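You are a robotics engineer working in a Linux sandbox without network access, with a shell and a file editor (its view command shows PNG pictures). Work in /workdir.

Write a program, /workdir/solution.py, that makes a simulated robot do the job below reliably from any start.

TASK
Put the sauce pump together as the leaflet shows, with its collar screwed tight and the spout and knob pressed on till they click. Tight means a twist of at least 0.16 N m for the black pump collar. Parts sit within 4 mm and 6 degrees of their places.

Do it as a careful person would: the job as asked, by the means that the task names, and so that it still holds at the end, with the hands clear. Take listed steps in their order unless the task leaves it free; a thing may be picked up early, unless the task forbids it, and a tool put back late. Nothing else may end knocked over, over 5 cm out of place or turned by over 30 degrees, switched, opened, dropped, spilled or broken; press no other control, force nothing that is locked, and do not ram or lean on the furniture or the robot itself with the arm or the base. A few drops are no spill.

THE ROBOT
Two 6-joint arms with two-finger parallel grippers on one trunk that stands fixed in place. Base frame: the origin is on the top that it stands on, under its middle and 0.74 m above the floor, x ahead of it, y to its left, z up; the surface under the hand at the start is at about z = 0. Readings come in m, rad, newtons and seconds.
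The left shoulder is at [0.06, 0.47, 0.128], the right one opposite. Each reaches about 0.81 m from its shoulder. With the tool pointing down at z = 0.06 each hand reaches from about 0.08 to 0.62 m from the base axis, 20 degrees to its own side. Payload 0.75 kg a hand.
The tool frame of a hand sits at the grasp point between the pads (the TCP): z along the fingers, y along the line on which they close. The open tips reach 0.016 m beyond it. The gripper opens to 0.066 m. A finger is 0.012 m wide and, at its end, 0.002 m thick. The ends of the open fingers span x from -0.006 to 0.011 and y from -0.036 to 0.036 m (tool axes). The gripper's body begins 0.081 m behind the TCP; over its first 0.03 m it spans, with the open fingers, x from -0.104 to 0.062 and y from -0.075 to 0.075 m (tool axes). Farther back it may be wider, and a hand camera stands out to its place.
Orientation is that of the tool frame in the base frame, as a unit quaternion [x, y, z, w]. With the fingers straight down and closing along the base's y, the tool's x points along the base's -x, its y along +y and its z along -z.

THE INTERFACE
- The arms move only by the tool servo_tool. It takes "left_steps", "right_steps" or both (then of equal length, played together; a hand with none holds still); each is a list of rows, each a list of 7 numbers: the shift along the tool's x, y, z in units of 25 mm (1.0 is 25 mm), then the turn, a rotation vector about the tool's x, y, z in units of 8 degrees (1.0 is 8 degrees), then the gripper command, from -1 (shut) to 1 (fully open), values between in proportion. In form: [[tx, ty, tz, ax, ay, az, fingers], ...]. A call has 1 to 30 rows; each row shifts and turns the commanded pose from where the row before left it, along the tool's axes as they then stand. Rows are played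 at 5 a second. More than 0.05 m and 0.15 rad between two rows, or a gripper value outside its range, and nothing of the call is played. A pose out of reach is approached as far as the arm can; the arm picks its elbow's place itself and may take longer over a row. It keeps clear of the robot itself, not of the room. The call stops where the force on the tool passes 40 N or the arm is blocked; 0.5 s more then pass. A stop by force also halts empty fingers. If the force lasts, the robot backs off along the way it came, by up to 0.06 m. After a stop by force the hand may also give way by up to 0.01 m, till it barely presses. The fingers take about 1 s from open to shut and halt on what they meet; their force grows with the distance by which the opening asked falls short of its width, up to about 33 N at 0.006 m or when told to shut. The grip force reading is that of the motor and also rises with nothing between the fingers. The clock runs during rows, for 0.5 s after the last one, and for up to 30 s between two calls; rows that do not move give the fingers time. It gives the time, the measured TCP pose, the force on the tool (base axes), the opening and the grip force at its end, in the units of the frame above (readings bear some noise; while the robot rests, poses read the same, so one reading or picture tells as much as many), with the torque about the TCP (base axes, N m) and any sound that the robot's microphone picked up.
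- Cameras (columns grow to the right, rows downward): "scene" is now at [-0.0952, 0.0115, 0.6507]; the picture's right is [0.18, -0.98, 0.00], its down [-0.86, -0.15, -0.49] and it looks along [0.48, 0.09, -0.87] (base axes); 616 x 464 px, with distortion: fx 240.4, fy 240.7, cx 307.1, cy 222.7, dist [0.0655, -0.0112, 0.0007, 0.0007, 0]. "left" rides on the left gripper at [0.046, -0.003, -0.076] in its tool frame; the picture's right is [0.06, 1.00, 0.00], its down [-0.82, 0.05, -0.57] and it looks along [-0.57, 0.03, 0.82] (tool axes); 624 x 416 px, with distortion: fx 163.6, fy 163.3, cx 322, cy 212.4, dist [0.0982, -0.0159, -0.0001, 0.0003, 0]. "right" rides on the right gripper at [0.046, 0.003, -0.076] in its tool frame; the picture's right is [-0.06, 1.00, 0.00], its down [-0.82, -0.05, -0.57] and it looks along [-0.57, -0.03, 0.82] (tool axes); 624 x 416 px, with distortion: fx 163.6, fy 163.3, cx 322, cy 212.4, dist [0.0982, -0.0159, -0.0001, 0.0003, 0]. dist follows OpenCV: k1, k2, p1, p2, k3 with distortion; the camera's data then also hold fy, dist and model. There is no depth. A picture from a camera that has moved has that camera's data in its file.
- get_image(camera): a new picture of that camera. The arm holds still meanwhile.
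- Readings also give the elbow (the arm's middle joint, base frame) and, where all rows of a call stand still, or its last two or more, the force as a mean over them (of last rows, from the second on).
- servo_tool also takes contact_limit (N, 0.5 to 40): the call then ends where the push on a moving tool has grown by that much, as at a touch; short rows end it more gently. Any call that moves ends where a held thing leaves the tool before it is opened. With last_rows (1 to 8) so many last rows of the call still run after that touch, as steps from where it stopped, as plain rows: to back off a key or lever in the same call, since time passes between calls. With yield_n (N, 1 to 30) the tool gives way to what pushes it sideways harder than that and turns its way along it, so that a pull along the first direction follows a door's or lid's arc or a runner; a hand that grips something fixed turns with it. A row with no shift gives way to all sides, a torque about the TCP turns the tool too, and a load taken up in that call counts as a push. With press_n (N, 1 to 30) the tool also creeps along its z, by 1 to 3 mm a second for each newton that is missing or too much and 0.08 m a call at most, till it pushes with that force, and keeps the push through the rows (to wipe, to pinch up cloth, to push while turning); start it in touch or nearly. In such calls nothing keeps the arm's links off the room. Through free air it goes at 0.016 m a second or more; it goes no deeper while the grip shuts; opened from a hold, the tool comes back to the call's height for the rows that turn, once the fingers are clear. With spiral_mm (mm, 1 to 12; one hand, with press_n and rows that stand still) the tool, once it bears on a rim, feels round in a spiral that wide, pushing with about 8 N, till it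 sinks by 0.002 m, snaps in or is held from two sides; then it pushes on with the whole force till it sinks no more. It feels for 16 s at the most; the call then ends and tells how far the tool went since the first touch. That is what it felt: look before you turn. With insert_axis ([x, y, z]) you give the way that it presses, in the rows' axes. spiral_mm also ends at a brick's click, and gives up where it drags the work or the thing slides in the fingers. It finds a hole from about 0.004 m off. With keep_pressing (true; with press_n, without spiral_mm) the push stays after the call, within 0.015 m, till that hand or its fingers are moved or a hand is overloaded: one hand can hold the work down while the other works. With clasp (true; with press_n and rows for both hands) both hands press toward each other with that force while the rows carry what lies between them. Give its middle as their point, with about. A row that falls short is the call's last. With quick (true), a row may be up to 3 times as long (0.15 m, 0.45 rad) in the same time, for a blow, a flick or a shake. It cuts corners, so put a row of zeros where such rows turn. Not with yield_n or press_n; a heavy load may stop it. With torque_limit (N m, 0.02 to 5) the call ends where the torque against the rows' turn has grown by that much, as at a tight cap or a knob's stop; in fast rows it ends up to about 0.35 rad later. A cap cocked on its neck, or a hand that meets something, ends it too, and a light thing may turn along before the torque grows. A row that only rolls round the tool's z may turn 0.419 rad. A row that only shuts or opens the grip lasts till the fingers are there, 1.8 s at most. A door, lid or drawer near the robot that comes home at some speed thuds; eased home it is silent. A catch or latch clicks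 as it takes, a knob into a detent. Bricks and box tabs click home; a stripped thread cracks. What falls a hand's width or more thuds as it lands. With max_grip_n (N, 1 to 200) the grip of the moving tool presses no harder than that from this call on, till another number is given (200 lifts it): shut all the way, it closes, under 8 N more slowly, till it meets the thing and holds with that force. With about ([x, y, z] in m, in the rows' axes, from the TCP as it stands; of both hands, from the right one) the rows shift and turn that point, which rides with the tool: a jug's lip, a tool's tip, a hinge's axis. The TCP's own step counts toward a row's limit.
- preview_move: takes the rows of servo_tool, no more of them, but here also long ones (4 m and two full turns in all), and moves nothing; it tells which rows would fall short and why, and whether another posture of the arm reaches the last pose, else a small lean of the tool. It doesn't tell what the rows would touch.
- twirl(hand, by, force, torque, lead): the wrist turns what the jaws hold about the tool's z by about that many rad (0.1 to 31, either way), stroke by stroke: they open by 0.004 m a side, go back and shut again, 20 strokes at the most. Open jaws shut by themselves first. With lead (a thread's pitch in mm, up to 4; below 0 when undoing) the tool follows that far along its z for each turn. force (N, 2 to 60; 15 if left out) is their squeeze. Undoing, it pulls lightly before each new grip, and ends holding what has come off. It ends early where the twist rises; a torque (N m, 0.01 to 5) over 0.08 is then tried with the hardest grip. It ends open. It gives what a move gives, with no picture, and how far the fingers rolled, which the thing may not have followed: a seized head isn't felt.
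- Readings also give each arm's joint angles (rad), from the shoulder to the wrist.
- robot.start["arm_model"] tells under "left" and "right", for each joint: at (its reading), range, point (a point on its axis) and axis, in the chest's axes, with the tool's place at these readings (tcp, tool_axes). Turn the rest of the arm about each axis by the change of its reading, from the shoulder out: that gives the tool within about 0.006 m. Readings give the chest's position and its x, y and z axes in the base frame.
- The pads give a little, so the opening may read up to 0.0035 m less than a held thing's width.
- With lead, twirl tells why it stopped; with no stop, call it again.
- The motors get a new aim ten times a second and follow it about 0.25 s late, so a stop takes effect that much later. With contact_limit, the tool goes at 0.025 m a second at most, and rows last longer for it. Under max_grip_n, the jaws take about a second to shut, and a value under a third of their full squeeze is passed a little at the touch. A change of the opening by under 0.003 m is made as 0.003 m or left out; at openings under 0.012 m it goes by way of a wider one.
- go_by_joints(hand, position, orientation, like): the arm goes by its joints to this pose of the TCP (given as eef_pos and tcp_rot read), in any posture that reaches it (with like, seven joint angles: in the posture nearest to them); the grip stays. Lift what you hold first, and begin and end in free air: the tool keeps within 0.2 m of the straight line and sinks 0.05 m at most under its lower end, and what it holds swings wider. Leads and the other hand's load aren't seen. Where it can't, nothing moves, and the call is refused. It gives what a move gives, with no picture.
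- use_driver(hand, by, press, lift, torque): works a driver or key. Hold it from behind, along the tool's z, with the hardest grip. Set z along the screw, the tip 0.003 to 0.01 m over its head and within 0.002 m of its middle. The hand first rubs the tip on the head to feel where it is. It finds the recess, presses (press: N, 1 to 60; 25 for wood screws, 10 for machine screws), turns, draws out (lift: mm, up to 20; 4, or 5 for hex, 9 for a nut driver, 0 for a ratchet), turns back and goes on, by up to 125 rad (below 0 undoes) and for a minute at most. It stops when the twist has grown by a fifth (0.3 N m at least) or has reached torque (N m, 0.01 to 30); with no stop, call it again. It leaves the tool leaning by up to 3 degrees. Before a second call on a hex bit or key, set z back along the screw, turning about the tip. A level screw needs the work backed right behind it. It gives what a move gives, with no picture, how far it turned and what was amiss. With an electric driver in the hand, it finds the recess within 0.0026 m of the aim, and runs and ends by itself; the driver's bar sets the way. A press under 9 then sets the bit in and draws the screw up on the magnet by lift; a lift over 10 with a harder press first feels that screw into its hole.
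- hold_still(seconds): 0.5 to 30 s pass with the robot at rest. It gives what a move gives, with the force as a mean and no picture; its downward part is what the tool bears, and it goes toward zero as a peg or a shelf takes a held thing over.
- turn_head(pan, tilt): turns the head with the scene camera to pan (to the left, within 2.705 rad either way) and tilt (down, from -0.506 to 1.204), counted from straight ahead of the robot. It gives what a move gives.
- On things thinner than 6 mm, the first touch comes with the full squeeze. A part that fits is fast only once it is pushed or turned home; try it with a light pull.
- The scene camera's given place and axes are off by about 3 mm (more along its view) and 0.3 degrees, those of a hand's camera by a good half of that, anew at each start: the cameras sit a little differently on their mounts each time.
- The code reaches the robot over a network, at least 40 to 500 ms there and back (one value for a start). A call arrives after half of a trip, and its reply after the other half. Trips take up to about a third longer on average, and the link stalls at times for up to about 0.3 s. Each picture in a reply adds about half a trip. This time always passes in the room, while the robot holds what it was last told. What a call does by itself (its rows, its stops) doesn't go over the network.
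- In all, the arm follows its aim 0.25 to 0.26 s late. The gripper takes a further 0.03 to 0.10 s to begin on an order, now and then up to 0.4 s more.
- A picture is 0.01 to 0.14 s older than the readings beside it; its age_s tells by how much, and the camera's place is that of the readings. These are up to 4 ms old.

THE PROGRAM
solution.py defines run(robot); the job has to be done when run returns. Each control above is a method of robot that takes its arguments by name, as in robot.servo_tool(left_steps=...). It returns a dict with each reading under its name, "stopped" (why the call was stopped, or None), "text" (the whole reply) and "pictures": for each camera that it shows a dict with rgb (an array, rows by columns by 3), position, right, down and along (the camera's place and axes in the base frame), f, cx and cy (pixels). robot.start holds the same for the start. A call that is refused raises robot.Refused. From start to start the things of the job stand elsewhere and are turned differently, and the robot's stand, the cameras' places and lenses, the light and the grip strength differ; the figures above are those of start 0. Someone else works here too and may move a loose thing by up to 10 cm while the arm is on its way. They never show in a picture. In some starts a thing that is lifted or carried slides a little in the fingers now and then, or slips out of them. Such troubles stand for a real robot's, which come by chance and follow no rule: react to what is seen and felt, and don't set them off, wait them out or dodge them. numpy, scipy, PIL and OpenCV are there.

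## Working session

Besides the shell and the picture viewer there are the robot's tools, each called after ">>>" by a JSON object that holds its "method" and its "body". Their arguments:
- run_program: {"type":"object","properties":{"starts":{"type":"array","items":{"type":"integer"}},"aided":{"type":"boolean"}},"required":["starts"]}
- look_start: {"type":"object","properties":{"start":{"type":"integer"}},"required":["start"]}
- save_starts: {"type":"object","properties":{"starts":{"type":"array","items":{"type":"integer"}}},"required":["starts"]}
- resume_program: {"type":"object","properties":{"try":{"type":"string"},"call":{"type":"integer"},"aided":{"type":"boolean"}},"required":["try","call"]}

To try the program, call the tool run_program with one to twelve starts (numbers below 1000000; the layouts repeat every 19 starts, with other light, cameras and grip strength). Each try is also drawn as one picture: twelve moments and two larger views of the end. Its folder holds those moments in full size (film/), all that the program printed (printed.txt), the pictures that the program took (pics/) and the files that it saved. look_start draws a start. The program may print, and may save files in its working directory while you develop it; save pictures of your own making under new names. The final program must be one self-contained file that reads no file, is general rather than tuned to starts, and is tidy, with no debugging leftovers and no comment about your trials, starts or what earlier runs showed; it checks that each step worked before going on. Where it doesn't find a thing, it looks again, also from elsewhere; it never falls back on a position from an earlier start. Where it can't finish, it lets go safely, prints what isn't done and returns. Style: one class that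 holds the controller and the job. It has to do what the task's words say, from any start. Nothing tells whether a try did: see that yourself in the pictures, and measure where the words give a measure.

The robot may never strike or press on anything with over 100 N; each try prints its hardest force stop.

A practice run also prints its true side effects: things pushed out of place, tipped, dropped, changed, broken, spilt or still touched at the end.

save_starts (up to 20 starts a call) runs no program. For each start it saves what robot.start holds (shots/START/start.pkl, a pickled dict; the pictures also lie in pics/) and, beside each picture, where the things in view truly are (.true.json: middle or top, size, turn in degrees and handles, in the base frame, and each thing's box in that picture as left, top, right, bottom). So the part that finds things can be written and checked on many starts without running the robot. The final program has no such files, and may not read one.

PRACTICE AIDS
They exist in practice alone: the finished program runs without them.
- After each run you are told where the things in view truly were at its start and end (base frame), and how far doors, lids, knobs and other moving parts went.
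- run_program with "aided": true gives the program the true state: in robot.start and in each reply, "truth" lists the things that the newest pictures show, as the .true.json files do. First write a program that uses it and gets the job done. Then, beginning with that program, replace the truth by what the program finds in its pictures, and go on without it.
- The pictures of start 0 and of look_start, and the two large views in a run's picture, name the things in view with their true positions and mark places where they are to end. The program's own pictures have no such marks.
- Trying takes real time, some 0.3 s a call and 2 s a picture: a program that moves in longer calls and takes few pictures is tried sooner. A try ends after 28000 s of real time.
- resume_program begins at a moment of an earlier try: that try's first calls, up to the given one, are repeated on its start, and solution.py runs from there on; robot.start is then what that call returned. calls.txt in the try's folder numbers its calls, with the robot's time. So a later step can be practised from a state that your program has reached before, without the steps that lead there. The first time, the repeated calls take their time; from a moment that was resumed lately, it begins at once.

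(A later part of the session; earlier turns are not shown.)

```bash
cd /workdir && cat src/c_job.py src/d_filter.py
```

```text
# ------------------------------------------------------------------------------------------ job

PAD, FINGERTIP = np.array([2, 0, 10]) * MM, np.array([6, 0, 16.5]) * MM
FINGER_ROOM = 0.021


def part(mass, grip, width, tilt, base, seat, gates, lift=30, veer=np.zeros_like, spare=0):
    """A part, in millimetres and degrees, but kilograms for its mass.

    It is taken at grip (or lower by spare), where it is this wide, best with the tool at this tilt; veer gives the
    cost of the tool's heading. It is clear of its first place when raised by lift. It belongs at seat in the frame
    of base, and gates are the heights above the seat at which it enters or passes over something.
    """
    return Bag(mass=mass, grip=np.array(grip) * MM, spare=spare * MM, width=width * MM, opening=width * MM + FINGER_ROOM,
               tilt=tilt * DEG, base=base, seat=frame(np.array(seat) * MM), gates=np.array(gates) * MM, lift=lift * MM, veer=veer)


def crosswise(heading):
    """Taken crosswise, a long part does not swing, and the camera sees past it."""
    return np.cos(heading) ** 2 + 0.5 * min(np.cos(heading), 0) ** 2


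def lengthwise(heading):
    """The fingers must shut beside the spout's tube, or they turn it."""
    return 3 * min(np.tan(heading) ** 4, 1)


PARTS = {
    "body": part(0.1, (BARREL_X, 0, 95), 29.6, 15, "well", (0, 0, 12), (85, 16), veer=crosswise),
    "lid": part(0.1, (BARREL_X, 0, 19.5), 43, 15, "body", (0, 0, 76), (39, 30, 7), veer=crosswise),
    "plunger": part(0.03, (0, 0, 122), 11, 25, "body", (BARREL_X, 0, 14), (100,), lift=45),
    "collar": part(0.02, (0, 0, 12), 40, 20, "body", (BARREL_X, 0, 108), (50, 33, 6), spare=4),
    "spout": part(0.03, (0, 0, 15), 18, 20, "body", (RISER_X, 0, 102), (11,), veer=lengthwise, spare=9),
    "knob": part(0.02, (0, 0, 21), 39, 25, "plunger", (0, 0, 133), (11,), spare=2.5),
}
# The parts that snap on, and how high their tops are.
SNAPPING = {"spout": 0.030, "knob": 0.028}
STEPS = ("survey", "body", "lid", "plunger", "collar", "tightening", "spout", "knob")
THINGS = ("well", "holder", "leaflet", *PARTS)
SOUGHT = ("well", "holder", "knob", "collar", "lid", "body", "leaflet", "plunger", "spout")
STOWED = {"plunger": frame((-0.030, 0, 0.006)), "spout": frame((0.020, 0, 0.034), turn(1, -DEG))}
EYES = {camera: camera + " eye" for camera in (*SIDE, "scene")}
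PAST_EYES = [f"past eye {count}" for count in range(6)]
# What a part may fall onto, and how high that is.
LEDGES = {"holder": 0.034, "well": 0.095}

# What is unknown of an arm: its stand, its joints' offsets, their flex under load, and the rest (wobble).
ARM_ERRORS = np.r_[spread(3.5, 0.4), np.array([1.2, 1.2, 1.5, 2.8, 2.8, 2.5]) * DEG,
                   0, 0.005, 0.01, 0.03, 0.03, 0, spread(0.5, 0.15)]
SLIDE = spread((3, 0.5, 4), (3, 8, 6))
SWINGS = np.array([0, 17, -17, 34, -34, 51, -51]) * DEG
NUDGE = spread((8, 8, 0), (0, 0, 6))
PLAY = {"well": spread((0.7, 0.7, 0), (0, 0, 0.4)), "body": spread((0.7, 0.7, 0.2), 0.4)}
SETTLE, TUMBLE = spread((8, 8, 1.5), (2.5, 2.5, 8)), spread(8, 12)
MISFIT = spread((2, 2, 4), (3, 3, 9))
STANDOFF, HOVER = 0.055, 0.02
HEADINGS, TILTS = np.arange(0, 360, 15) * DEG, np.arange(-180, 180, 7.5) * DEG
AWKWARD = 1.0
THREAD_LENGTH, THREAD_LEAD, STROKE_STEP = 0.008, 0.0025 / (2 * np.pi), 3 * DEG
TIGHT = 0.4
WORKTOP = (0.15, 0.0, 0.56)
# Where a hand looks round from (x, y to its own side, z, heading and tilt in degrees).
LOOKOUTS = [(0.2, 0.25, 0.3, -20, 0), (0.28, 0.16, 0.29, -100, 15), (0.3, 0.1, 0.28, -50, -5)]
GAZES = [(0.0, 1.02), (0.0, 0.75), (1.2, 1.1), (-1.2, 1.1), (2.6, 1.1), (-2.6, 1.1)]
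# How well a thing must match a picture: to be missed, to be learnt from, to be found, to be likely, and to be sought no more.
AMISS, SURE, FOUND, LIKELY, CERTAIN = 0.44, 0.5, 0.54, 0.66, 0.7
ATTEMPTS = 10


def grasp_of(name, heading, tilt, lower=0.0):
    """The tool's pose in a part's frame."""
    return frame(PARTS[name].grip - lower * UP, pointing(heading, tilt)) @ frame(-PAD)


@lru_cache(None)
def grasps_of(name):
    """The grasps in which nothing but the pads meets a part, each with a key that is the same for those alike."""
    spec, grasps = PARTS[name], []
    for lower, heading, tilt in product({0.0, spec.spare}, HEADINGS, TILTS):
        grasp = grasp_of(name, heading, tilt, lower)
        balls = np.vstack([hand_balls(grasp, opening) for opening in (spec.opening, spec.width + 0.004)])
        if np.all(clearance(SHAPES[name], balls[:, :3]) > balls[:, 3] - 0.0005):
            grasps.append((grasp, (lower, heading * SHAPES[name].period, tilt)))
    return grasps


def grasp_cost(name, grasp):
    """How far a grasp is from the one that suits a part best."""
    spec = PARTS[name]
    heading, tilt = np.arctan2(-grasp[0, 1], grasp[1, 1]), np.arctan2(-grasp[2, 0], -grasp[2, 2])
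    return spec.veer(heading) + 3 * (tilt - spec.tilt) ** 2 + 150 * max(spec.grip[2] - mapped(grasp, PAD)[2], 0)


class Trouble(Exception):
    """A step did not go as it should."""


class PumpFitter:
    """Estimates where things are, plans and plays the arms' moves, and does the job."""

    def __init__(self, robot):
        self.robot = robot
        self.random = np.random.default_rng(0)
        self.readings, self.joints, self.wishes, self.aims, self.astray = {}, {}, {}, {}, set(SIDE)
        self.grips = dict.fromkeys(SIDE, FULL_OPENING)
        self.ways = {hand: np.zeros(6) for hand in SIDE}
        self.trims = {hand: np.zeros(6) for hand in SIDE}
        self.slots, size = {}, 0
        for name in (*SIDE, *EYES.values(), *THINGS, *PAST_EYES):
            self.slots[name] = slice(size, size + (24 if name in SIDE else 6))
            size = self.slots[name].stop
        self.state, self.cov = np.zeros(size), np.zeros((size, size))
        self.parents, self.anchors = {}, dict.fromkeys(THINGS, frame(-UP))
        self.merits = {name: float(name in STOWED) for name in SOUGHT}
        self.album, self.traces, self.step, self.done, self.clicked = [], {}, None, set(), set()
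        for name, anchor in STOWED.items():
            self.put(name, "holder", anchor, spread(0.7, (0.6, 0.6, 2)))
        self.note(robot.start)
        for camera in EYES:
            view = picture(camera, robot.start["pictures"][camera])
            if camera in SIDE:
                self.cov[self.slots[camera], self.slots[camera]] = np.diag(ARM_ERRORS ** 2)
                self.put(view.eye, camera, inverse(self.read_pose(camera)) @ view.read, spread((1.3, 1.3, 2.5), 0.2))
                # The open fingers in its picture tell how the camera sits on the hand.
                self.accept(self.fitted(view, [camera], self.cov))
            else:
                self.put(view.eye, None, view.read, spread((2.5, 2.5, 4), 0.3))

    # ----------------------------------------------------------------------------------- filter

    def read_pose(self, hand):
        return frame(self.readings[hand + "_eef_pos"], Rotation.from_quat(self.readings[hand + "_tcp_rot"]).as_matrix())

    def note(self, reply):
        """Takes in the readings of a reply."""
        self.readings.update(reply)
        self.listen(reply)
        for hand in SIDE:
            self.follow(hand, self.read_pose(hand))
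        for hand in SIDE:
            name = self.held(hand)
            if name and self.readings[hand + "_gripper_width"] < 0.6 * PARTS[name].width:
                self.lose(name)
                self.lose_aim(hand)
                raise Trouble(f"the {name} has slipped out of the fingers")
        return reply

    def listen(self, reply):
        if self.step in SNAPPING and any(sound in str(reply.get("heard")) for sound in ("snap", "click")):
            self.clicked.add(self.step)
        return reply

    def follow(self, hand, pose):
        """Sets a hand's joints from its pose as read; what was learnt of its wobble fades as it moves."""
        joints = np.delete(self.readings[hand + "_joint angles"], 2)
        for _ in range(3):
            tool, points, axes = chain(hand, joints)
            rates = adjoint(inverse(tool)) @ np.r_[np.cross(points, axes).T, axes.T]
            joints = joints + np.linalg.solve(rates.T @ rates + 1e-6 * np.eye(6), rates.T @ untwist(inverse(tool) @ pose))
        keep = np.exp(-2 * np.linalg.norm(joints - self.joints.get(hand, joints)))
        wobble = slice(self.slots[hand].stop - 6, self.slots[hand].stop)
        self.state[wobble] *= keep
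        self.cov[wobble] *= keep
        self.cov[:, wobble] *= keep
        self.cov[wobble, wobble] += np.diag((1 - keep ** 2) * ARM_ERRORS[-6:] ** 2)
        self.joints[hand] = joints

    def held(self, hand):
        return next((name for name in PARTS if self.parents.get(name) == hand), None)

    def load(self, hand):
        return PARTS[self.held(hand)].mass if self.held(hand) else 0.0

    def known(self):
        return [name for name in THINGS if self.root(name) in self.parents]

    def root(self, name):
        """The outermost thing that a thing sits in or on, or the thing itself."""
        return self.root(self.parents[name]) if self.parents.get(name) in THINGS else name

    def family(self, root):
        """A thing and all that sits in or on it."""
        return [root] + [name for child in THINGS if self.parents.get(child) == root for name in self.family(child)]

    def true_tool(self, hand, joints, state=None):
        """Where the tool truly is at these joint readings, and how that follows from the arm's errors."""
        stand, offsets, flex, wobble = (self.state if state is None else state)[self.slots[hand]].reshape(4, 6)
        torques = weight_torques(hand, joints, self.load(hand))
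        tool, points, axes = chain(hand, joints + offsets + flex * torques)
        shoulder = frame(SHOULDER[hand])
        tool = shoulder @ twist(stand) @ inverse(shoulder) @ tool @ twist(wobble)
        columns = np.r_[np.cross(points, axes).T, axes.T]
        return tool, np.c_[adjoint(shoulder), columns, columns * torques, adjoint(tool)]

    def joints_for(self, hand, tool, slack=0.0):
        """The joint readings at which the tool truly has this pose, or None where it is out of reach."""
        stand, offsets, flex, wobble = self.state[self.slots[hand]].reshape(4, 6)
        shoulder = frame(SHOULDER[hand])
        joints = solve(hand, shoulder @ inverse(shoulder @ twist(stand)) @ tool @ inverse(twist(wobble)), slack)
        return None if joints is None else joints - offsets - flex * weight_torques(hand, joints, self.load(hand))

    def located(self, name, state=None):
        """The pose of a hand, camera or thing, and how its small motions follow from the state's."""
        state = self.state if state is None else state
        if name is None:
            return np.eye(4), np.zeros((6, len(state)))
        pose, rates = self.located(self.parents.get(name), state)
        if name in SIDE:
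            pose, rates[:, self.slots[name]] = self.true_tool(name, self.joints[name], state)
        else:
            pose = pose @ self.anchors[name] @ twist(state[self.slots[name]])
            rates[:, self.slots[name]] = adjoint(pose)
        return pose, rates

    def pose(self, name, within=None):
        return inverse(self.located(within)[0]) @ self.located(name)[0]

    def put(self, name, parent, anchor, doubt):
        """Starts a fresh estimate of a thing, in its parent's frame (None is the table)."""
        slot = self.slots[name]
        self.parents[name], self.anchors[name] = parent, anchor
        self.state[slot] = self.cov[slot] = self.cov[:, slot] = 0
        self.cov[slot, slot] = np.diag(doubt ** 2)

    def snapshot(self):
        return self.parents.copy(), self.anchors.copy(), self.state.copy(), self.cov.copy()

    def restore(self, snapshot):
        self.parents, self.anchors, self.state, self.cov = (item.copy() for item in snapshot)

    def attach(self, name, parent):
        """From now on the thing moves with this parent."""
        (pose, rates), (base, base_rates) = self.located(name), self.located(parent)
        change = np.eye(len(self.state))
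        change[self.slots[name]] = adjoint(inverse(pose)) @ (rates - base_rates)
        self.cov = change @ self.cov @ change.T
        self.parents[name], self.anchors[name] = parent, inverse(base) @ pose
        self.state[self.slots[name]] = 0

    def doubt(self, name):
        """Has a thing sought anew, beginning round its last place."""
        self.traces[name], self.merits[name] = self.pose(name), 0.0

    def lose(self, name):
        self.doubt(name)
        self.done.discard(name)
        del self.parents[name]

    def loosened(self, name, doubt=None):
        """The covariance if a thing may have moved: about the pads if it is held, else about its foot."""
        pose, parent = self.pose(name), self.parents[name]
        if doubt is None:
            doubt = SLIDE if parent in SIDE else MISFIT if parent else NUDGE
        pivot = self.pose(parent) @ frame(PAD) if parent in SIDE else frame(pose[:3, 3])
        effect = adjoint(inverse(pose) @ pivot) * doubt
        cov = self.cov.copy()
        cov[self.slots[name], self.slots[name]] += effect @ effect.T
        return cov
```

```bash
cd /workdir && cat src/e_vision.py
```

```text
    # ----------------------------------------------------------------------------------- vision

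    def shoot(self, camera):
        view = picture(camera, self.listen(self.robot.get_image(camera=camera))["pictures"][camera])
        if camera in SIDE:
            self.follow(camera, view.read @ inverse(self.anchors[view.eye]))
            view.mask = finger_mask(view, self.pose(view.eye, camera), self.readings[camera + "_gripper_width"])
        else:
            self.anchors[view.eye] = view.read
        view.balls = np.vstack([self.balls(hand, self.joints[hand]) for hand in SIDE if hand != camera])
        return view

    def balls(self, hand, joints, opening=None):
        opening = self.readings[hand + "_gripper_width"] if opening is None else opening
        return np.vstack([hand_balls(self.true_tool(hand, joints)[0], opening), arm_balls(hand, joints)])

    def in_sight(self, view, points, state=None, but=()):
        """Whether each point (base frame) shows in the picture, with nothing known in front of it."""
        camera = self.located(view.eye, state)[0]
        eye, local = camera[:3, 3], mapped(inverse(camera), points)
        seen = (local[:, 2] > 0.015) & (np.hypot(local[:, 0], local[:, 1]) < 1.9 * local[:, 2])
        seen &= sample(view.mask, pixels(view, local), cv2.INTER_NEAREST, COVERED) != COVERED
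        for name in (*self.known(), None):
            if name not in but and seen.any():
                back = inverse(self.located(name, state)[0])
                seen[seen] = ~blocked(SHAPES[name or "stand"], mapped(back, points[seen]), mapped(back, eye))
        rays, centres = points[seen] - eye, view.balls[:, :3] - eye
        lengths = np.linalg.norm(rays, axis=1)[:, None]
        along = (rays / lengths @ centres.T).clip(0, lengths)
        aside = (centres ** 2).sum(1) - 2 * along * (rays / lengths @ centres.T) + along ** 2
        seen[seen] = (aside > view.balls[:, 3] ** 2).all(1)
        return seen

    def marks(self, view, names, state):
        """The points on these things' edges that should show in the picture."""
        eye, count, parts = self.located(view.eye, state)[0][:3, 3], 10, []
        for index, name in enumerate(names):
            pose = self.located(name, state)[0]
            points, steps = edge_points(SHAPES[name], mapped(inverse(pose), eye), count)
            parts.append((points, steps, np.full(len(points), index), mapped(pose, points)))
        points, steps, owners, world = map(np.concatenate, zip(*parts))
        seen = self.in_sight(view, world, state)
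        return Bag(names=names, points=points[seen], steps=steps[seen], owners=owners[seen],
                   edges=np.flatnonzero(seen) // count)

    def projected(self, view, marks, state):
        """Where the marks show, their normals and weights, and how they move with their things' poses."""
        camera, camera_rates = self.located(view.eye, state)
        located = [self.located(name, state) for name in marks.names]
        poses = np.array([inverse(camera) @ pose for pose, _ in located])
        axes = poses[marks.owners, :3, :3]
        local = np.einsum("nij,nj->ni", axes, marks.points) + poses[marks.owners, :3, 3]
        places = pixels(view, local)
        slopes = np.stack([pixels(view, local + 1e-5 * axes[..., k]) - places for k in range(3)], -1) / 1e-5
        along = np.einsum("nij,nj->ni", slopes, marks.steps)
        lengths = np.linalg.norm(along, axis=1) + 1e-9
        return Bag(places=places, normals=along[:, ::-1] * [1, -1] / lengths[:, None], weights=np.minimum(lengths / 4, 1),
                   slopes=np.concatenate([slopes, np.cross(marks.points[:, None], slopes)], -1),
                   scales=view.focal[0] / np.linalg.norm(local, axis=1),
                   rates=np.array([adjoint(inverse(pose)) @ (rates - camera_rates) for pose, rates in located]))

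    def guesses(self, view, marks, cov):
        """Changes of the state, as likely as cov says, that lay the marks on edges of the picture."""
        shown = self.projected(view, marks, self.state)
        values, vectors = np.linalg.eigh(cov)
        root = vectors * np.sqrt(values.clip(0))
        moves = np.einsum("nij,njk->nik", shown.slopes, (shown.rates @ root)[marks.owners])
        basis = np.linalg.eigh(np.einsum("n,nij,nik->jk", shown.weights, moves, moves, optimize=True))[1][:, :-8:-1]
        moves = (moves @ basis).astype(np.float32)
        squares = (moves ** 2).sum(1)
        reach = np.sqrt(shown.weights @ squares ** 2 / (shown.weights @ squares + 1e-9)) + 1e-3
        if reach.max() < 1.3:
            return []
        crowd = self.random.normal(0, 1.3, (2500, len(reach))) * (reach > 0.5)
        pull = 0.004 * np.sqrt(shown.weights.sum())
        for blur in (4, 2.5, 2.5, 1.5, 1.5, 1, 1):
            if blur > 1.5 * reach.max():
                continue
            places = shown.places.astype(np.float32) + np.tensordot(crowd.astype(np.float32), moves, (1, 2))
            scores = edge_match(view, blur, places, shown.normals) @ shown.weights - pull * (crowd ** 2).sum(1)
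            best = distinct(crowd * reach, scores, 1.3 * blur, 30)
            leaders, crowd = crowd[best], np.repeat(crowd[best], 30, axis=0)
            crowd += self.random.normal(size=crowd.shape) * np.minimum(0.5 * blur / reach, 0.4) * (reach > 0.5)
            crowd[::30] = leaders
        return list(leaders[:5] @ (root @ basis).T)

    def refined(self, view, names, cov, step, wide=2.0):
        """Fits the things to the picture's edges from a guessed step of the state (an iterated Kalman update)."""
        marks = self.marks(view, names, self.state + step)
        count, edges = len(names), np.unique(marks.edges, return_inverse=True)[1]
        member = np.eye(count)[marks.owners]
        same_edge = np.eye(edges.max(initial=0) + 1)[edges]
        gain, shares, surety = np.zeros((6 * count, 6 * count)), np.zeros(count), np.zeros(count)
        pulls = np.zeros(6 * count)
        rates = np.zeros((6 * count, len(step)))
        for width in (wide, 0.65 * wide, 0.8, 0.8) if len(edges) else ():
            shown = self.projected(view, marks, self.state + step)
            rates = shown.rates.reshape(6 * count, -1)
            slopes = np.einsum("nk,ni,nij->nkj", member, shown.normals, shown.slopes).reshape(len(edges), -1)
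            peaks = edge_peaks(view, shown.places, shown.normals, 2.5 * width + 1)
            prior, start = rates @ cov @ rates.T, slopes @ (rates @ step)
            bias = 0.25 ** 2 + (shown.scales * np.array([SHAPES[name].blur for name in names])[marks.owners]) ** 2
            offsets = np.zeros(len(edges))
            for _ in range(4):
                found, sure = nearest_edges(peaks, offsets, width)
                weights = shown.weights * sure / (0.7 * width) ** 2
                # The points of one edge share an error of the model, so they count as less than their sum.
                shared = same_edge.T @ (slopes * weights[:, None])
                total = same_edge.T @ weights + same_edge.sum(0) / (same_edge.T @ bias)
                weighted = weights[:, None] * (slopes - same_edge @ (shared / total[:, None]))
                information = weighted.T @ slopes
                solved = np.linalg.solve(np.eye(6 * count) + information @ prior,
                                         np.c_[weighted.T @ (found + start), information])
                pulls, gain = solved[:, 0], solved[:, 1:]
                offsets = slopes @ (prior @ pulls) - start
            step = cov @ (rates.T @ pulls)
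            shares, surety = member.T @ shown.weights, member.T @ (shown.weights * sure)
        strain = pulls @ rates @ step
        return Bag(step=step, cov=cov, rates=rates, gain=gain, score=(surety - 0.35 * shares).sum() - 0.15 * strain,
                   shares=dict(zip(names, shares)), sure=dict(zip(names, surety / (shares + 1e-9))))

    def fitted(self, view, names, cov):
        marks = self.marks(view, names, self.state)
        steps = [np.zeros_like(self.state)] + (self.guesses(view, marks, cov) if len(marks.points) > 8 else [])
        return max((self.refined(view, names, cov, step) for step in steps), key=lambda fit: fit.score)

    def accept(self, fit):
        spill = fit.cov @ fit.rates.T
        cov = fit.cov - spill @ fit.gain @ spill.T
        self.state, self.cov = self.state + fit.step, (cov + cov.T) / 2

    def hue(self, view, name, state, unseen=0):
        """How well the picture's colours suit a thing: from -1 to 1, or unseen where they do not show."""
        pose, camera, votes = self.located(name, state)[0], self.located(view.eye, state)[0], [[], []]
        for colour, sign, points, inner in SHAPES[name].spots:
            points = mapped(pose, points)
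            seen = self.in_sight(view, points, state, [name] * int(inner))
            if seen.mean() > 0.3:
                places = pixels(view, mapped(inverse(camera), points[seen]))
                votes[sign < 0].append(sign * sample(colour_map(view, colour), places).mean())
        return min(np.mean(votes[0] or unseen), min(votes[1], default=1) + 0.5)

    def judged(self, view, fit):
        """Adds to a fit, for each thing that shows enough of itself, how surely it is there (0 to 1)."""
        fit.verdicts = {name: sure + 0.3 * min(self.hue(view, name, self.state + fit.step), 0) * SHAPES[name].vivid
                        for name, sure in fit.sure.items() if fit.shares[name] > 6}
        return fit

    def support(self, name, *fits):
        """How well these fits bear out where a thing is, with all that it carries (nan: it does not show)."""
        votes = [(fit.verdicts[kin], fit.shares[kin]) for fit in fits for kin in self.family(name) if kin in fit.verdicts]
        return np.average([verdict for verdict, _ in votes], weights=[share for _, share in votes]) if votes else np.nan

    def refitted(self, view, fit, name):
        """The fit, or a clearly better one in which this thing has moved. A held part may have swung between the pads."""
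        start = anchor = self.anchors[name]
        for swing in SWINGS if self.parents[name] == self.parents[view.eye] in SIDE else [0]:
            if not swing or self.support(name, fit) < CERTAIN + 0.04:
                self.anchors[name] = frame(PAD, turn(1, swing)) @ frame(-PAD) @ start
                other = self.judged(view, self.fitted(view, self.known(), self.loosened(name)))
                if (other.score > fit.score + 2 + 0.04 * sum(other.shares[kin] for kin in self.family(name))
                        and not self.support(name, other) < self.support(name, fit) + 0.03):
                    fit, anchor = other, self.anchors[name]
        self.anchors[name] = anchor
        return fit

    def look(self, camera, *watched):
        """Takes a picture and learns from it; watched things are also sought a little way off."""
        view = self.shoot(camera)
        names, view.verdicts = self.known(), {}
        if not names:
            return view
        fit = self.judged(view, self.fitted(view, names, self.cov))
        for name in watched:
            # What has been fitted stays put, and what should be hidden must not be drawn onto other edges.
            if name in names and name not in self.done and (self.parents[name] == camera or self.support(name, fit) >= 0):
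                fit = self.refitted(view, fit, name)
        view.verdicts, view.shares = fit.verdicts, fit.shares
        trusted = [name for name in names if view.verdicts.get(name, 0) > SURE]
        for name in trusted:
            self.merits[name] = max(self.merits[name], view.verdicts[name])
        if trusted:
            self.accept(self.refined(view, trusted, fit.cov, fit.step))
        if camera not in SIDE:
            poses = {name: self.pose(name, view.eye) for name in names if view.verdicts.get(name, 1) > SURE}
            self.album.append(Bag(read=view.read, tones=view.tones, poses=poses))
        return view

    def news(self, view, name):
        """Marks as stale what the head's picture shares with those from before this thing was lost, but for the thing itself."""
        change = np.full(view.mask.shape, 99, np.float32)
        for old in self.album:
            if name in old.poses and np.allclose(old.read, view.read, atol=3e-4):
                difference = cv2.GaussianBlur(np.abs(cv2.GaussianBlur(view.tones - old.tones, (0, 0), 0.8)).mean(2), (0, 0), 1.5)
                skin = np.vstack([mapped(old.poses[kin], SHAPES[kin].skin) for kin in self.family(name) if kin in old.poses])
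                cv2.fillPoly(difference, [cv2.convexHull(pixels(view, skin).round().astype(np.int32))], 99)
                change = np.minimum(change, difference)
        view.mask[cv2.dilate(change, np.ones((7, 7))) < 5] = STALE
        view.maps.clear()
        return view

    def sightings(self, view, root, rest, near):
        """Poses on the table at which a thing, resting in this way, would best explain the picture."""
        camera = self.pose(view.eye)
        eye, back = camera[:3, 3], inverse(camera).astype(np.float32)
        family = [(SHAPES[name], rest @ self.pose(name, root)) for name in self.family(root)]
        skin = np.vstack([mapped(pose, model.skin) for model, pose in family])
        foot, top, size = skin[:, 2].min(), skin[:, 2].max(), np.abs(skin[:, :2]).max()
        blur = 1.5 if size < 0.15 else 2.5
        pace = 2.3 * blur * (eye[2] + 0.03) / view.focal[0]
        spots = np.mgrid[-0.4:0.8:pace, -0.7:0.7:pace, :1].reshape(3, -1).T
        spots = spots[np.linalg.norm(spots[:, :2] - near[:2], axis=1) < near[2]]
        spots = spots[np.any([self.in_sight(view, spots + z * UP, but=self.family(root)) for z in (foot + 0.01, top)], axis=0)]
        spots = spots[self.gap(spots + (foot + 0.02) * UP, self.family(root)) > 0.008]
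        if not len(spots):
            return []
        bearings = np.arctan2(*(spots - eye).T[1::-1])
        distance = np.median(np.linalg.norm((spots - eye)[:, :2], axis=1))
        period = 2 * np.pi if len(family) > 1 or abs(rest[2, 2]) < 0.99 else SHAPES[root].period
        rows = []
        for aspect in np.arange(0, period + 1e-3, min(pace / size, 15 * DEG)):
            local_eye = turn(2, -aspect) @ [-distance, 0, eye[2]]
            cos, sin = (wave(bearings + aspect).astype(np.float32)[:, None] for wave in (np.cos, np.sin))

            def shown(points):
                x, y, z = points.T.astype(np.float32)
                world = np.stack([cos * x - sin * y, sin * x + cos * y, z + 0 * cos], -1)
                return pixels(view, mapped(back, world + spots[:, None].astype(np.float32)))

            def facing(points):
                return ~np.any([blocked(model, mapped(inverse(pose), points), mapped(inverse(pose), local_eye))
                                for model, pose in family], axis=0)

            edges = [(mapped(pose, points), steps @ pose[:3, :3].T) for model, pose in family
                     for points, steps in [edge_points(model, mapped(inverse(pose), local_eye), 8)]]
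            points, steps = map(np.vstack, zip(*edges))
            lengths = np.cumsum(np.linalg.norm(steps, axis=1) * facing(points))
            chosen = np.searchsorted(lengths, (np.arange(48) + 0.5) / 48 * lengths[-1])
            places = shown(points[chosen])
            along = shown(points[chosen] + steps[chosen]) - places
            normals = along[..., ::-1] * [1, -1] / (np.linalg.norm(along, axis=-1, keepdims=True) + 1e-6)
            scores = edge_match(view, blur, places, normals).mean(1) * blur / 1.5
            for colour, sign, points, inner in SHAPES[root].spots:
                points = mapped(rest, points)
                points = points[inner | facing(points)]
                votes = sign * sample(colour_map(view, colour), shown(points)).mean(1) if len(points) else -sign
                scores += 0.06 * (1 + SHAPES[root].vivid) * (votes - 1)
            best = np.argsort(-scores)[:40]
            rows.append(np.c_[scores[best], spots[best, :2], bearings[best] + aspect])
        rows = np.vstack(rows)
        keys = np.c_[rows[:, 1:3] / pace, 4 * np.cos(rows[:, 3]) * (period > 0), 4 * np.sin(rows[:, 3]) * (period > 0)]
        return [(None, frame((x, y, 0), turn(2, yaw)) @ rest) for _, x, y, yaw in rows[distinct(keys, rows[:, 0], 1.6, 20)]]

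    def candidates(self, view, name, places, doubt):
        """Fits a thing to the picture from each of these places (parent, anchor), and gives its merit there."""
        saved, family, model, rows = self.snapshot(), self.family(name), SHAPES[name], []
        for parent, anchor in places:
            for wide in (2.0 + 2 * (name == "leaflet"), 1.5):
                self.put(name, parent, anchor, spread(0, 0))
                fit = self.refined(view, family, self.loosened(name, doubt), 0 * self.state, wide)
                anchor = anchor @ twist(fit.step[self.slots[name]])
            sure = sum(fit.sure[kin] * fit.shares[kin] for kin in family) / (sum(fit.shares.values()) + 2)
            hue = self.hue(view, name, self.state + fit.step, -model.vivid) if model.spots else 1
            if parent or self.gap(mapped(anchor, model.skin), family).min() > -0.006:
                rows.append(Bag(merit=sure + 0.15 * (1 + model.vivid) * (hue - 1),
                                parent=parent, anchor=anchor, doubt=doubt, view=view))
        self.restore(saved)
        return sorted(rows, key=lambda row: -row.merit)

    def find(self, view, name):
        """Seeks a thing on the table, round its last place if it had one. If it is not found, all stays as it was."""
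        trace = self.traces.get(name)
        rest, near = (np.eye(4), WORKTOP) if trace is None else (shifted(trace, trace[:3, 3] * [-1, -1, 0]), (*trace[:2, 3], 0.14))
        for found in self.candidates(view, name, self.sightings(view, name, rest, near), NUDGE)[:1]:
            if found.merit > max(FOUND, self.merits[name]):
                self.merits[name] = found.merit
                self.put(name, None, found.anchor, spread(0, 0))
                self.accept(self.refined(view, self.family(name), self.loosened(name), 0 * self.state))

    def leads(self, view, name, near):
        """The likeliest places of a lost thing: lying any way up on the table or on a ledge, in a place made for it,
        or straight below where it was."""
        homes = [(seat.base, seat.anchor) for seat in self.seats(name)] if name in PARTS else []
        homes += [("holder", STOWED[name])] if name in STOWED else []
        groups = [([(base, anchor)], MISFIT) for base, anchor in homes if base in self.known()]
        groups.append(([(None, shifted(self.traces[name], -fall * UP)) for fall in np.arange(0, self.traces[name][2, 3], 0.012)], TUMBLE))
        for rest in SHAPES[name].rests:
            places = self.sightings(view, name, rest, near)
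            groups += [(places, SETTLE), (places, TUMBLE)] if name in PARTS else [(places, NUDGE)]
            for ledge, height in LEDGES.items():
                if name in PARTS and ledge in self.known() and np.linalg.norm(self.pose(ledge)[:2, 3] - near[:2]) < near[2]:
                    top = (*self.pose(ledge)[:2, 3], SHAPES[ledge].radius)
                    groups.append((self.sightings(view, name, shifted(rest, height * UP), top)[:6], TUMBLE))
        leads = [lead for group in groups for lead in self.candidates(view, name, *group)[:3]]
        return sorted(leads, key=lambda lead: -lead.merit)[:16]

    def weigh(self, views, name, lead):
        """Fits a thing to several pictures, beginning at a lead, and notes how well they all bear it out."""
        saved, family = self.snapshot(), self.family(name)
        self.put(name, lead.parent, lead.anchor, spread(0, 0))
        self.cov = self.loosened(name, lead.doubt)
        self.accept(self.refined(lead.view, family, self.cov, 0 * self.state))
        for view in views[::-1]:
            if view is not lead.view:
                self.accept(self.fitted(view, family, self.cov))
        fits = [self.judged(view, self.refined(view, family, 0 * self.cov, 0 * self.state, 1.0)) for view in views]
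        shares = np.minimum([sum(fit.shares.values()) for fit in fits], 30)
        lead.pose, lead.outcome, lead.shown = self.pose(name), self.snapshot(), (shares > 12).sum()
        skin = mapped(lead.pose, SHAPES[name].skin)
        afloat = 0 if lead.parent else abs(np.minimum(self.gap(skin, family), skin[:, 2]).min())
        lead.middle = skin.mean(0)
        # Things seldom rest aslant, and what did not fall far still lies the same way up.
        same = abs(lean_of(lead.pose) - lean_of(self.traces[name])) < 15 * DEG and 0.03 > self.traces[name][2, 3] - lead.pose[2, 3]
        lead.merit = (shares @ np.nan_to_num([self.support(name, fit) for fit in fits]) / (shares.sum() + 6)
                      - 20 * max(afloat - 0.004, 0) - 0.04 * (lead.doubt is TUMBLE) + 0.04 * same)
        self.restore(saved)

    def ranked(self, views, name, leads):
        """The leads that all these pictures bear out best, without doubles."""
        for lead in leads:
            self.weigh(views, name, lead)
        keys = np.array([np.r_[lead.middle / 0.01, 5 * lead.pose[:3, 2], lead.pose[:3, 0] * SHAPES[name].period] for lead in leads])
        return [leads[index] for index in distinct(keys, np.array([lead.merit for lead in leads]), 1, 6)]

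    def gap(self, points, but=()):
        """How far each point lies from the things (all but these) and from the robot's stand."""
        return np.min([clearance(SHAPES[name or "stand"], mapped(inverse(self.pose(name)), points))
                       for name in (*self.known(), None) if name is None or name not in but], axis=0)
```

```bash
cd /workdir && cat src/f_motion.py src/g_plan.py
```

```text
    # ----------------------------------------------------------------------------------- motion

    def play(self, hand, aims):
        """Sends the motors' aim through these poses, five a second."""
        rows = []
        for aim in aims:
            step = untwist(inverse(self.aims[hand]) @ aim) / spread(25, 8)
            rows.append([*step.tolist(), float(2 * self.grips[hand] / FULL_OPENING - 1)])
            self.aims[hand] = aim
        for first in range(0, len(rows), 30):
            reply = self.note(self.robot.servo_tool(**{hand + "_steps": rows[first:first + 30]}))
            if reply["stopped"] or "out of reach" in reply["text"]:
                self.lose_aim(hand)
            if reply["stopped"]:
                break
        return reply

    def aim_for(self, hand, joints, force=None):
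        """The aim that holds the joints at these angles against sag and friction, pressing down with a force (N).
        The friction turns round wherever a joint's way does."""
        wish = joints + self.trims[hand]
        if force is None:
            self.ways[hand] = np.clip(self.ways[hand] + (wish - self.wishes[hand]) / 0.0015, -1, 1)
        self.wishes[hand] = wish
        return chain(hand, wish + servo_offset(hand, joints, self.load(hand) - (force or 0) / 9.81, self.ways[hand]))[0]

    def lose_aim(self, hand):
        """After the robot has moved the aim by itself, it is known only roughly."""
        self.astray.add(hand)
        self.ways[hand][:] = self.trims[hand][:] = 0
        self.wishes[hand] = self.joints[hand]
        self.aims[hand] = self.aim_for(hand, self.joints[hand])

    def regain_aim(self, hand):
        """Sets the aim outright, where the tool hangs in free air."""
        self.lose_aim(hand)
        aim = self.aims[hand]
        self.note(self.robot.go_by_joints(hand=hand, position=aim[:3, 3].tolist(),
                                          orientation=Rotation.from_matrix(aim[:3, :3]).as_quat().tolist(),
                                          like=np.insert(self.joints[hand], 2, 0).tolist()))
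        self.astray.discard(hand)

    def glide(self, hand, path, speed, free=True):
        """Moves through joint angles, aiming ahead by the sag and friction. In free air, what is missed trims the aim."""
        path = np.array(path)
        tools = [chain(hand, joints)[0] for joints in path]
        steps = np.array([untwist(inverse(a) @ b) for a, b in zip(tools, tools[1:])])
        turning = min(0.45, 4.5 * speed)
        times = np.r_[0, np.cumsum(np.max([np.linalg.norm(steps[:, :3], axis=1) / speed,
                                           np.linalg.norm(steps[:, 3:], axis=1) / turning,
                                           np.abs(np.diff(path, axis=0)).max(1) / 0.6], axis=0))]
        shares = np.linspace(0, 1, int(5 * times[-1]) + 3)
        shares = (shares - np.sin(2 * np.pi * shares) / (4 * np.pi)) * times[-1]
        path = np.array([np.interp(shares, times, column) for column in path.T]).T
        aims = [self.aim_for(hand, joints) for joints in path[1:]]
        reply = self.play(hand, aims + aims[-1:])
        if free and (reply["stopped"] or np.linalg.norm((tools[-1] - self.read_pose(hand))[:3, 3]) > 0.018):
            self.lose_aim(hand)
            raise Trouble(f"the {hand} arm was held up on its way")
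        if free:
            self.trims[hand] += np.clip(path[-1] - self.joints[hand], -0.02, 0.02)
        return reply

    def straight(self, hand, start, end):
        """Joint angles along a straight move of the tool, or None where it leaves the arm's reach."""
        step = untwist(inverse(start) @ end)
        count = int(max(np.linalg.norm(step[:3]) / 0.01, np.linalg.norm(step[3:]) / 0.08)) + 2
        path = [self.joints_for(hand, start @ twist(step * share), 0.04) for share in np.linspace(0, 1, count)]
        if any(joints is None for joints in path) or np.abs(np.diff(path, axis=0)).max() > 0.5:
            return None
        return path

    def slide(self, hand, tool, speed=0.04, start=None):
        """Moves the tool straight to a pose; through free air, unless it goes on from an earlier goal (start)."""
        path = self.straight(hand, self.pose(hand) if start is None else start, tool)
        if path is None:
            raise Trouble(f"a pose is out of the {hand} arm's reach")
        return self.glide(hand, path, speed, start is None)

    def steer(self, hand, tool):
        """Trims the aim by a share of what the tool lies off this pose."""
        joints = self.joints_for(hand, tool, 0.1)
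        if joints is not None:
            self.trims[hand] += 0.45 * np.clip(joints - self.joints[hand], -0.01, 0.01)

    def stir(self, hand, tool, part, radius, wiggle):
        """Moves a part that bears on a rim round in a level spiral, turning it to and fro, till it drops in."""
        top = self.pose(hand)[2, 3]
        for half in range(6):
            angles = (half + np.linspace(0, 1, 13)) * np.pi
            moves = [frame(radius * angle / (6 * np.pi) * turn(2, angle)[:, 0], turn(2, wiggle * np.sin(2.5 * angle)))
                     for angle in angles]
            tools = [frame(part[:3, 3]) @ move @ frame(-part[:3, 3]) @ tool for move in moves]
            self.trace(hand, tools, 0.007)
            if top - self.pose(hand)[2, 3] > 0.0018:
                break
        self.trace(hand, [tools[-1], tool], 0.007)

    def trace(self, hand, tools, speed, free=False):
        """Moves through poses that lie close together."""
        path = [self.joints_for(hand, tool, 0.06) for tool in tools]
        if any(joints is None for joints in path):
            raise Trouble(f"a pose is out of the {hand} arm's reach")
        return self.glide(hand, path, speed, free)

    def bear(self, hand, force, tool=None):
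        """Presses straight down with this force (N), at a pose or where the tool stands."""
        aim = self.aim_for(hand, self.joints[hand] if tool is None else self.joints_for(hand, tool, 0.1), force)
        return self.play(hand, [between(self.aims[hand], aim, share) for share in (0.25, 0.5, 0.75, 1, 1, 1)])

    def twist_on(self, hand):
        """The twist (N m) against a clockwise turn about the vertical, from the wrist's last motor."""
        axis = self.read_pose(hand)[:3, 2]
        return np.dot(self.readings[hand + "_torque"], axis) / axis[2]

    def room(self, hand, path, opening=None, carried=None, but=()):
        """The least gap between an arm, with what it carries (name, pose in the tool), and the rest, along a path."""
        rows = []
        for joints in path:
            balls = self.balls(hand, joints, opening)
            if carried:
                skin = mapped(self.true_tool(hand, joints)[0] @ carried[1], SHAPES[carried[0]].skin)
                balls = np.vstack([balls, np.c_[skin, np.zeros(len(skin))]])
            rows.append(balls)
        balls = np.vstack(rows)
        gaps = self.gap(balls[:, :3], (*but, carried and carried[0]))
        if None not in but:
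            gaps = np.minimum(gaps, balls[:, 2])
        return (gaps - balls[:, 3]).reshape(len(rows), -1).min(1)

    def travel(self, hand, tool):
        """Goes to a pose by a way that keeps clear of everything."""
        if hand in self.astray:
            self.regain_aim(hand)
        name, start, goal = self.held(hand), self.joints[hand], self.joints_for(hand, tool, 0.04)
        if goal is None:
            raise Trouble(f"a pose is out of the {hand} arm's reach")
        carried = name and (name, self.pose(name, hand))
        opening = max(self.grips[hand], self.readings[hand + "_gripper_width"])
        ends = self.room(hand, [start, goal], opening, carried)

        def raised(pose, by, back):
            return self.straight(hand, pose, shifted(pose, by * UP - back * pose[:3, 2])) if by + back else []

        def ways():
            lifts = [(0, 0), (0.04, 0), (0, 0.04), (0.09, 0), (0.05, 0.05), (0.16, 0), (0.1, 0.08)]
            outs, ins = ([(sum(lift), path) for lift in lifts for path in [raised(pose, *lift)] if path is not None]
                         for pose in (self.pose(hand), tool))
            pairs = sorted(((a + b, out, into[::-1]) for a, out in outs for b, into in ins), key=lambda pair: pair[0])
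            for _, out, into in pairs:
                yield [start, *out, *into, goal]
            for _ in range(150):
                _, out, into = pairs[self.random.integers(len(pairs))]
                via = (start + goal) / 2 + self.random.normal([0, -0.25, 0, 0, -0.1, 0], [0.4, 0.3, 0.3, 0.3, 0.3, 0.6])
                yield [start, *out, np.clip(via, LOWEST, HIGHEST), *into, goal]

        best = (np.inf, None)
        for count, way in enumerate(ways()):
            path = [start] + [joints for a, b in zip(way, way[1:])
                              for joints in np.linspace(a, b, int(np.abs(b - a).max() / 0.05) + 2)[1:]]
            tools = np.array([self.true_tool(hand, joints)[0] for joints in path])
            wanted = np.min([gap - 0.001 + 0.15 * np.linalg.norm((tools - end)[:, :3, 3], axis=1)
                             for gap, end in zip(ends, tools[[0, -1]])], axis=0).clip(None, 0.03)
            shortfall = ((wanted - self.room(hand, path, opening, carried)) / (wanted.clip(0) + 0.004)).max()
            if name:
                # A part that is carried aslant may swing in the fingers.
                leans = [lean_of(tool @ carried[1]) for tool in tools]
                shortfall = max(shortfall, min(0.8, (max(leans) - max(leans[0], leans[-1]) - 10 * DEG) / (25 * DEG)))
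            best = min(best, (shortfall, path), key=lambda pair: pair[0])
            if best[0] < min(0.05 + 0.01 * count, 0.5):
                break
        if best[0] > 0.85:
            raise Trouble(f"no clear way was found for the {hand} arm")
        self.glide(hand, best[1], 0.1 if name else 0.14)

    def squeeze(self, hand, opening):
        """Sets the fingers, and gives the opening that they come to."""
        self.grips[hand] = opening
        self.play(hand, [self.aims[hand]] * 7)
        return self.readings[hand + "_gripper_width"]

    def park(self, hand):
        """Takes a hand out of the way of the other, and out of the scene camera's view."""
        rest = frame((0.26, 0.5 * SIDE[hand], 0.33), pointing(0, 0))
        if np.linalg.norm(self.pose(hand)[:3, 3] - rest[:3, 3]) > 0.05:
            self.travel(hand, rest)

    # --------------------------------------------------------------------------------- planning

    def reach_cost(self, hand, tool, lift, opening=0.0):
        """How awkward it is to work at a pose, to rise from it and to back away from it (inf: impossible)."""
        over_table = (hand_balls(tool, opening) @ [0, 0, 1, -1]).min()
        if tool[2, 2] > 0.2 or over_table < -0.001:
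            return np.inf
        costs = []
        for pose in (tool, shifted(tool, lift * UP), tool @ frame(-STANDOFF * UP)):
            joints = self.joints_for(hand, pose)
            if joints is None:
                return np.inf
            near_limits = (1 - np.minimum(joints - LOWEST, HIGHEST - joints) / [0.3, 0.3, 0.4, 0.5, 0.3, 0.3]).clip(0)
            costs.append((near_limits ** 2).sum() + joints ** 2 @ [0, 0, 0, 0.2, 0, 0.02])
        return max(costs) + max(0, 1 - over_table / 0.003)

    def crowding_cost(self, hand, tool, lift, name, pose, own):
        """How near the arm comes to other things when it works on a part at this pose (inf: it would touch)."""
        opening, carried = PARTS[name].opening, (name, inverse(tool) @ pose)
        path = [self.joints_for(hand, shifted(tool, by * UP)) for by in (0, lift / 2, lift)]
        path += [self.joints_for(hand, tool @ frame(-by * UP)) for by in (STANDOFF / 2, STANDOFF)]
        if any(joints is None for joints in path) or self.room(hand, path, opening, but=[name]).min() < -0.001:
            return np.inf
        gap = min(self.room(hand, path, opening, but=[name, *own, None]).min(),
                  self.room(hand, path[2:3], opening, carried, but=[*own, None])[0] + 0.01)
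        return 2 * max(0, 1 - gap / 0.03) ** 2

    def placing(self, name, hand, grasp, goals):
        """The best of the goals for a part in this grasp, which matters less for a stopover. A round part may be spun at will."""
        bases, style = {goal.base: self.pose(goal.base) for goal in goals}, grasp_cost(name, grasp)
        options = [(self.reach_cost(hand, bases[goal.base] @ anchor @ grasp, goal.gates[0] + HOVER, PARTS[name].opening)
                    + goal.cost + (style if goal.base else min(style, 1 + 0.1 * style)), goal, anchor)
                   for goal in goals for spin in ([0] if SHAPES[name].period else HEADINGS)
                   for anchor in [goal.anchor @ frame(axes=turn(2, spin))]]
        best = Bag(cost=np.inf)
        for cost, goal, anchor in sorted(options, key=lambda option: option[0]):
            if cost < best.cost:
                pose = bases[goal.base] @ anchor
                cost += self.crowding_cost(hand, pose @ grasp, goal.gates[0] + HOVER, name, pose,
                                           self.family("well") if goal.base else [])
            if cost < best.cost:
                best = Bag(**{**vars(goal), "cost": cost, "anchor": anchor, "hand": hand})
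        return best

    def picking(self, name, parent, start, goals, placings):
        """The best hand and grasp to take a part from a pose to one of the goals. What these cost is kept in placings."""
        spec, own = PARTS[name], self.family(self.root(parent)) if parent else []
        lift, least = spec.gates[0] + HOVER if parent == spec.base else spec.lift, min(goal.cost for goal in goals)
        options = [(self.reach_cost(hand, start @ grasp, lift, spec.opening), grasp_cost(name, grasp), hand, grasp, key)
                   for grasp, key in grasps_of(name) for hand in SIDE]
        best = Bag(cost=np.inf)
        for cost, style, hand, grasp, key in sorted(options, key=lambda option: option[0] + option[1]):
            if cost + least + min(style, 1 + 0.1 * style) >= best.cost:
                continue
            if (hand, key) not in placings:
                placings[hand, key] = self.placing(name, hand, grasp, goals).cost
            cost += placings[hand, key]
            if cost < best.cost:
                cost += self.crowding_cost(hand, start @ grasp, lift, name, start, own)
            if cost < best.cost:
                best = Bag(cost=cost, hand=hand, grasp=grasp, lift=lift)
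        return best

    def plan(self, name, goals):
        """The best way to take a part to one of the goals; or, if it is held, the best goal."""
        parent = self.parents[name]
        if parent in SIDE:
            return self.placing(name, parent, self.pose(parent, name), goals)
        return self.picking(name, parent, self.pose(name), goals, {})

    def touch(self, name):
        """The hand that can best press on a part's top with its fingertips, and its pose in the part's frame."""
        pose = self.pose(name)
        options = [(self.reach_cost(hand, pose @ touch, HOVER) + 3 * (tilt - 15 * DEG) ** 2
                    + 0.1 * np.linalg.norm(untwist(inverse(self.pose(hand)) @ pose @ touch)), hand, touch)
                   for heading in HEADINGS for tilt in np.arange(1, 6) * 7.5 * DEG for hand in SIDE
                   for touch in [frame(SNAPPING[name] * UP, pointing(heading, tilt)) @ frame(-FINGERTIP)]]
        for cost, hand, touch in sorted(options, key=lambda option: option[0]):
            if cost + self.crowding_cost(hand, pose @ touch, HOVER, name, pose, self.family("well")) < np.inf:
                return hand, touch
        raise Trouble(f"neither hand can press on the {name}")

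    def vantage(self, place, views):
        """A hand and a pose from which its camera sees a place from above, and otherwise than in these views."""
        eyes = np.array([self.pose(view.eye)[:3, 3] - place for view in views])
        eyes /= np.linalg.norm(eyes, axis=1)[:, None]
        options = []
        for hand, heading, tilt, distance in product(SIDE, HEADINGS, (-0.4, -0.2, 0), (0.22, 0.27, 0.33)):
            ray = pointing(heading, tilt) @ turn(1, -42 * DEG) @ UP
            tool = frame(place - distance * ray, pointing(heading, tilt)) @ frame(-self.anchors[EYES[hand]][:3, 3])
            if tool[2, 3] > 0.16 and not self.held(hand):
                options.append((self.reach_cost(hand, tool, 0) + 6 * distance + 2 * max((eyes @ -ray).max(), 0.7), hand, tool))
        for cost, hand, tool in sorted(options, key=lambda option: option[0]):
            line = np.linspace(place, (tool @ self.anchors[EYES[hand]])[:3, 3], 40)[6:]
            if cost < np.inf and self.gap(line).min() > 0 and self.room(hand, [self.joints_for(hand, tool)])[0] > 0.025:
                return hand, tool
        raise Trouble("neither hand can look there")

    def stroke(self):
        """The hand and the run of grasps that turn the collar clockwise best."""
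        pose, best = self.pose("collar"), (-np.inf, None, None)
        for hand in SIDE:
            for tilt in np.arange(0, 31, 6) * DEG:
                run = []
                for heading in np.arange(540, 0, -15) * DEG:
                    tool = pose @ grasp_of("collar", heading, tilt)
                    cost = self.reach_cost(hand, tool, 0) + 0.5 * tilt
                    if cost < np.inf:
                        cost += self.crowding_cost(hand, tool, 0, "collar", pose, self.family("well"))
                    joints = self.joints_for(hand, tool)
                    if cost == np.inf or run and np.abs(joints - run[-1][2]).max() > 0.5:
                        run = []
                    if cost < np.inf:
                        run = run[-14:] + [(heading, cost, joints)]
                    for first in range(len(run) - 2):
                        merit = np.log(run[first][0] - heading) - 2 * max(cost for _, cost, _ in run[first:])
                        if merit > best[0]:
                            best = (merit, hand, [grasp_of("collar", angle, tilt)
                                                  for angle in np.arange(run[first][0], heading - DEG, -STROKE_STEP)])
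        if best[1] is None:
            raise Trouble("neither hand can turn the collar")
        return best[1:]

    def seats(self, name):
        """Where a part belongs. The well takes the body either way round."""
        spec = PARTS[name]
        return [Bag(base=spec.base, anchor=frame(axes=turn(2, yaw)) @ spec.seat, gates=spec.gates, cost=0)
                for yaw in ((0, np.pi) if name == "body" else (0,))]

    def later_cost(self, anchor):
        """How awkward the later steps will be, if the body goes into the well this way round."""
        saved = self.snapshot()
        self.put("body", "well", anchor, spread(0, 0))
        barrel = mapped(self.pose("body"), PARTS["body"].grip)
        cost = 10 * max(0, min(np.linalg.norm((barrel - place)[:2]) for place in SHOULDER.values()) - 0.48)
        for name, spec in list(PARTS.items())[1:]:
            if name in self.known():
                cost += min(self.plan(name, self.seats(name)).cost, 2 * AWKWARD)
            self.put(name, spec.base, spec.seat, spread(0, 0))
        self.restore(saved)
        return cost

    def stopovers(self, name, rest=np.eye(4)):
        """Free places on the table where a part can be set down, resting in this way."""
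        spots = np.mgrid[0.14:0.4:0.02, -0.3:0.31:0.02, :1].reshape(3, -1).T
        goals = []
        for yaw in HEADINGS[::3] if SHAPES[name].period or abs(rest[2, 2]) < 0.99 else [0]:
            pose = frame(axes=turn(2, yaw)) @ rest
            skin = mapped(pose, SHAPES[name].skin)
            free = spots[self.gap((spots[:, None] + skin).reshape(-1, 3), [name]).reshape(len(spots), -1).min(1) > 0.035]
            for centre in (self.pose(name)[:3, 3], (0.2, 0, 0), (0.25, 0.25, 0), (0.25, -0.25, 0)) if len(free) else ():
                anchor = shifted(pose, free[np.argmin(np.linalg.norm(free - centre, axis=1))])
                goals.append(Bag(base=None, anchor=anchor, gates=[0.004], cost=0))
        return goals

    def goals(self, name):
        """The seats of a part and, as long as the way is awkward, stopovers at which it is ever less upright."""
        goals = self.seats(name)
        if name == "body":
            later = [self.later_cost(seat.anchor) for seat in goals]
            for seat, cost in zip(goals, later):
                seat.cost = cost - min(later)
        for count, rest in enumerate(SHAPES[name].rests):
            if self.plan(name, goals).cost < AWKWARD * (1 + 6 * count):
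                break
            stopovers, placings = self.stopovers(name, rest), {}
            for goal in stopovers:
                goal.cost = self.picking(name, None, goal.anchor, goals, placings).cost + 0.7 * AWKWARD
            goals += [goal for goal in stopovers if goal.cost < np.inf]
        return goals

    def chosen(self, name, goals):
        way = self.plan(name, goals)
        if way.cost == np.inf:
            raise Trouble(f"neither hand can take the {name} to its place")
        return way
```

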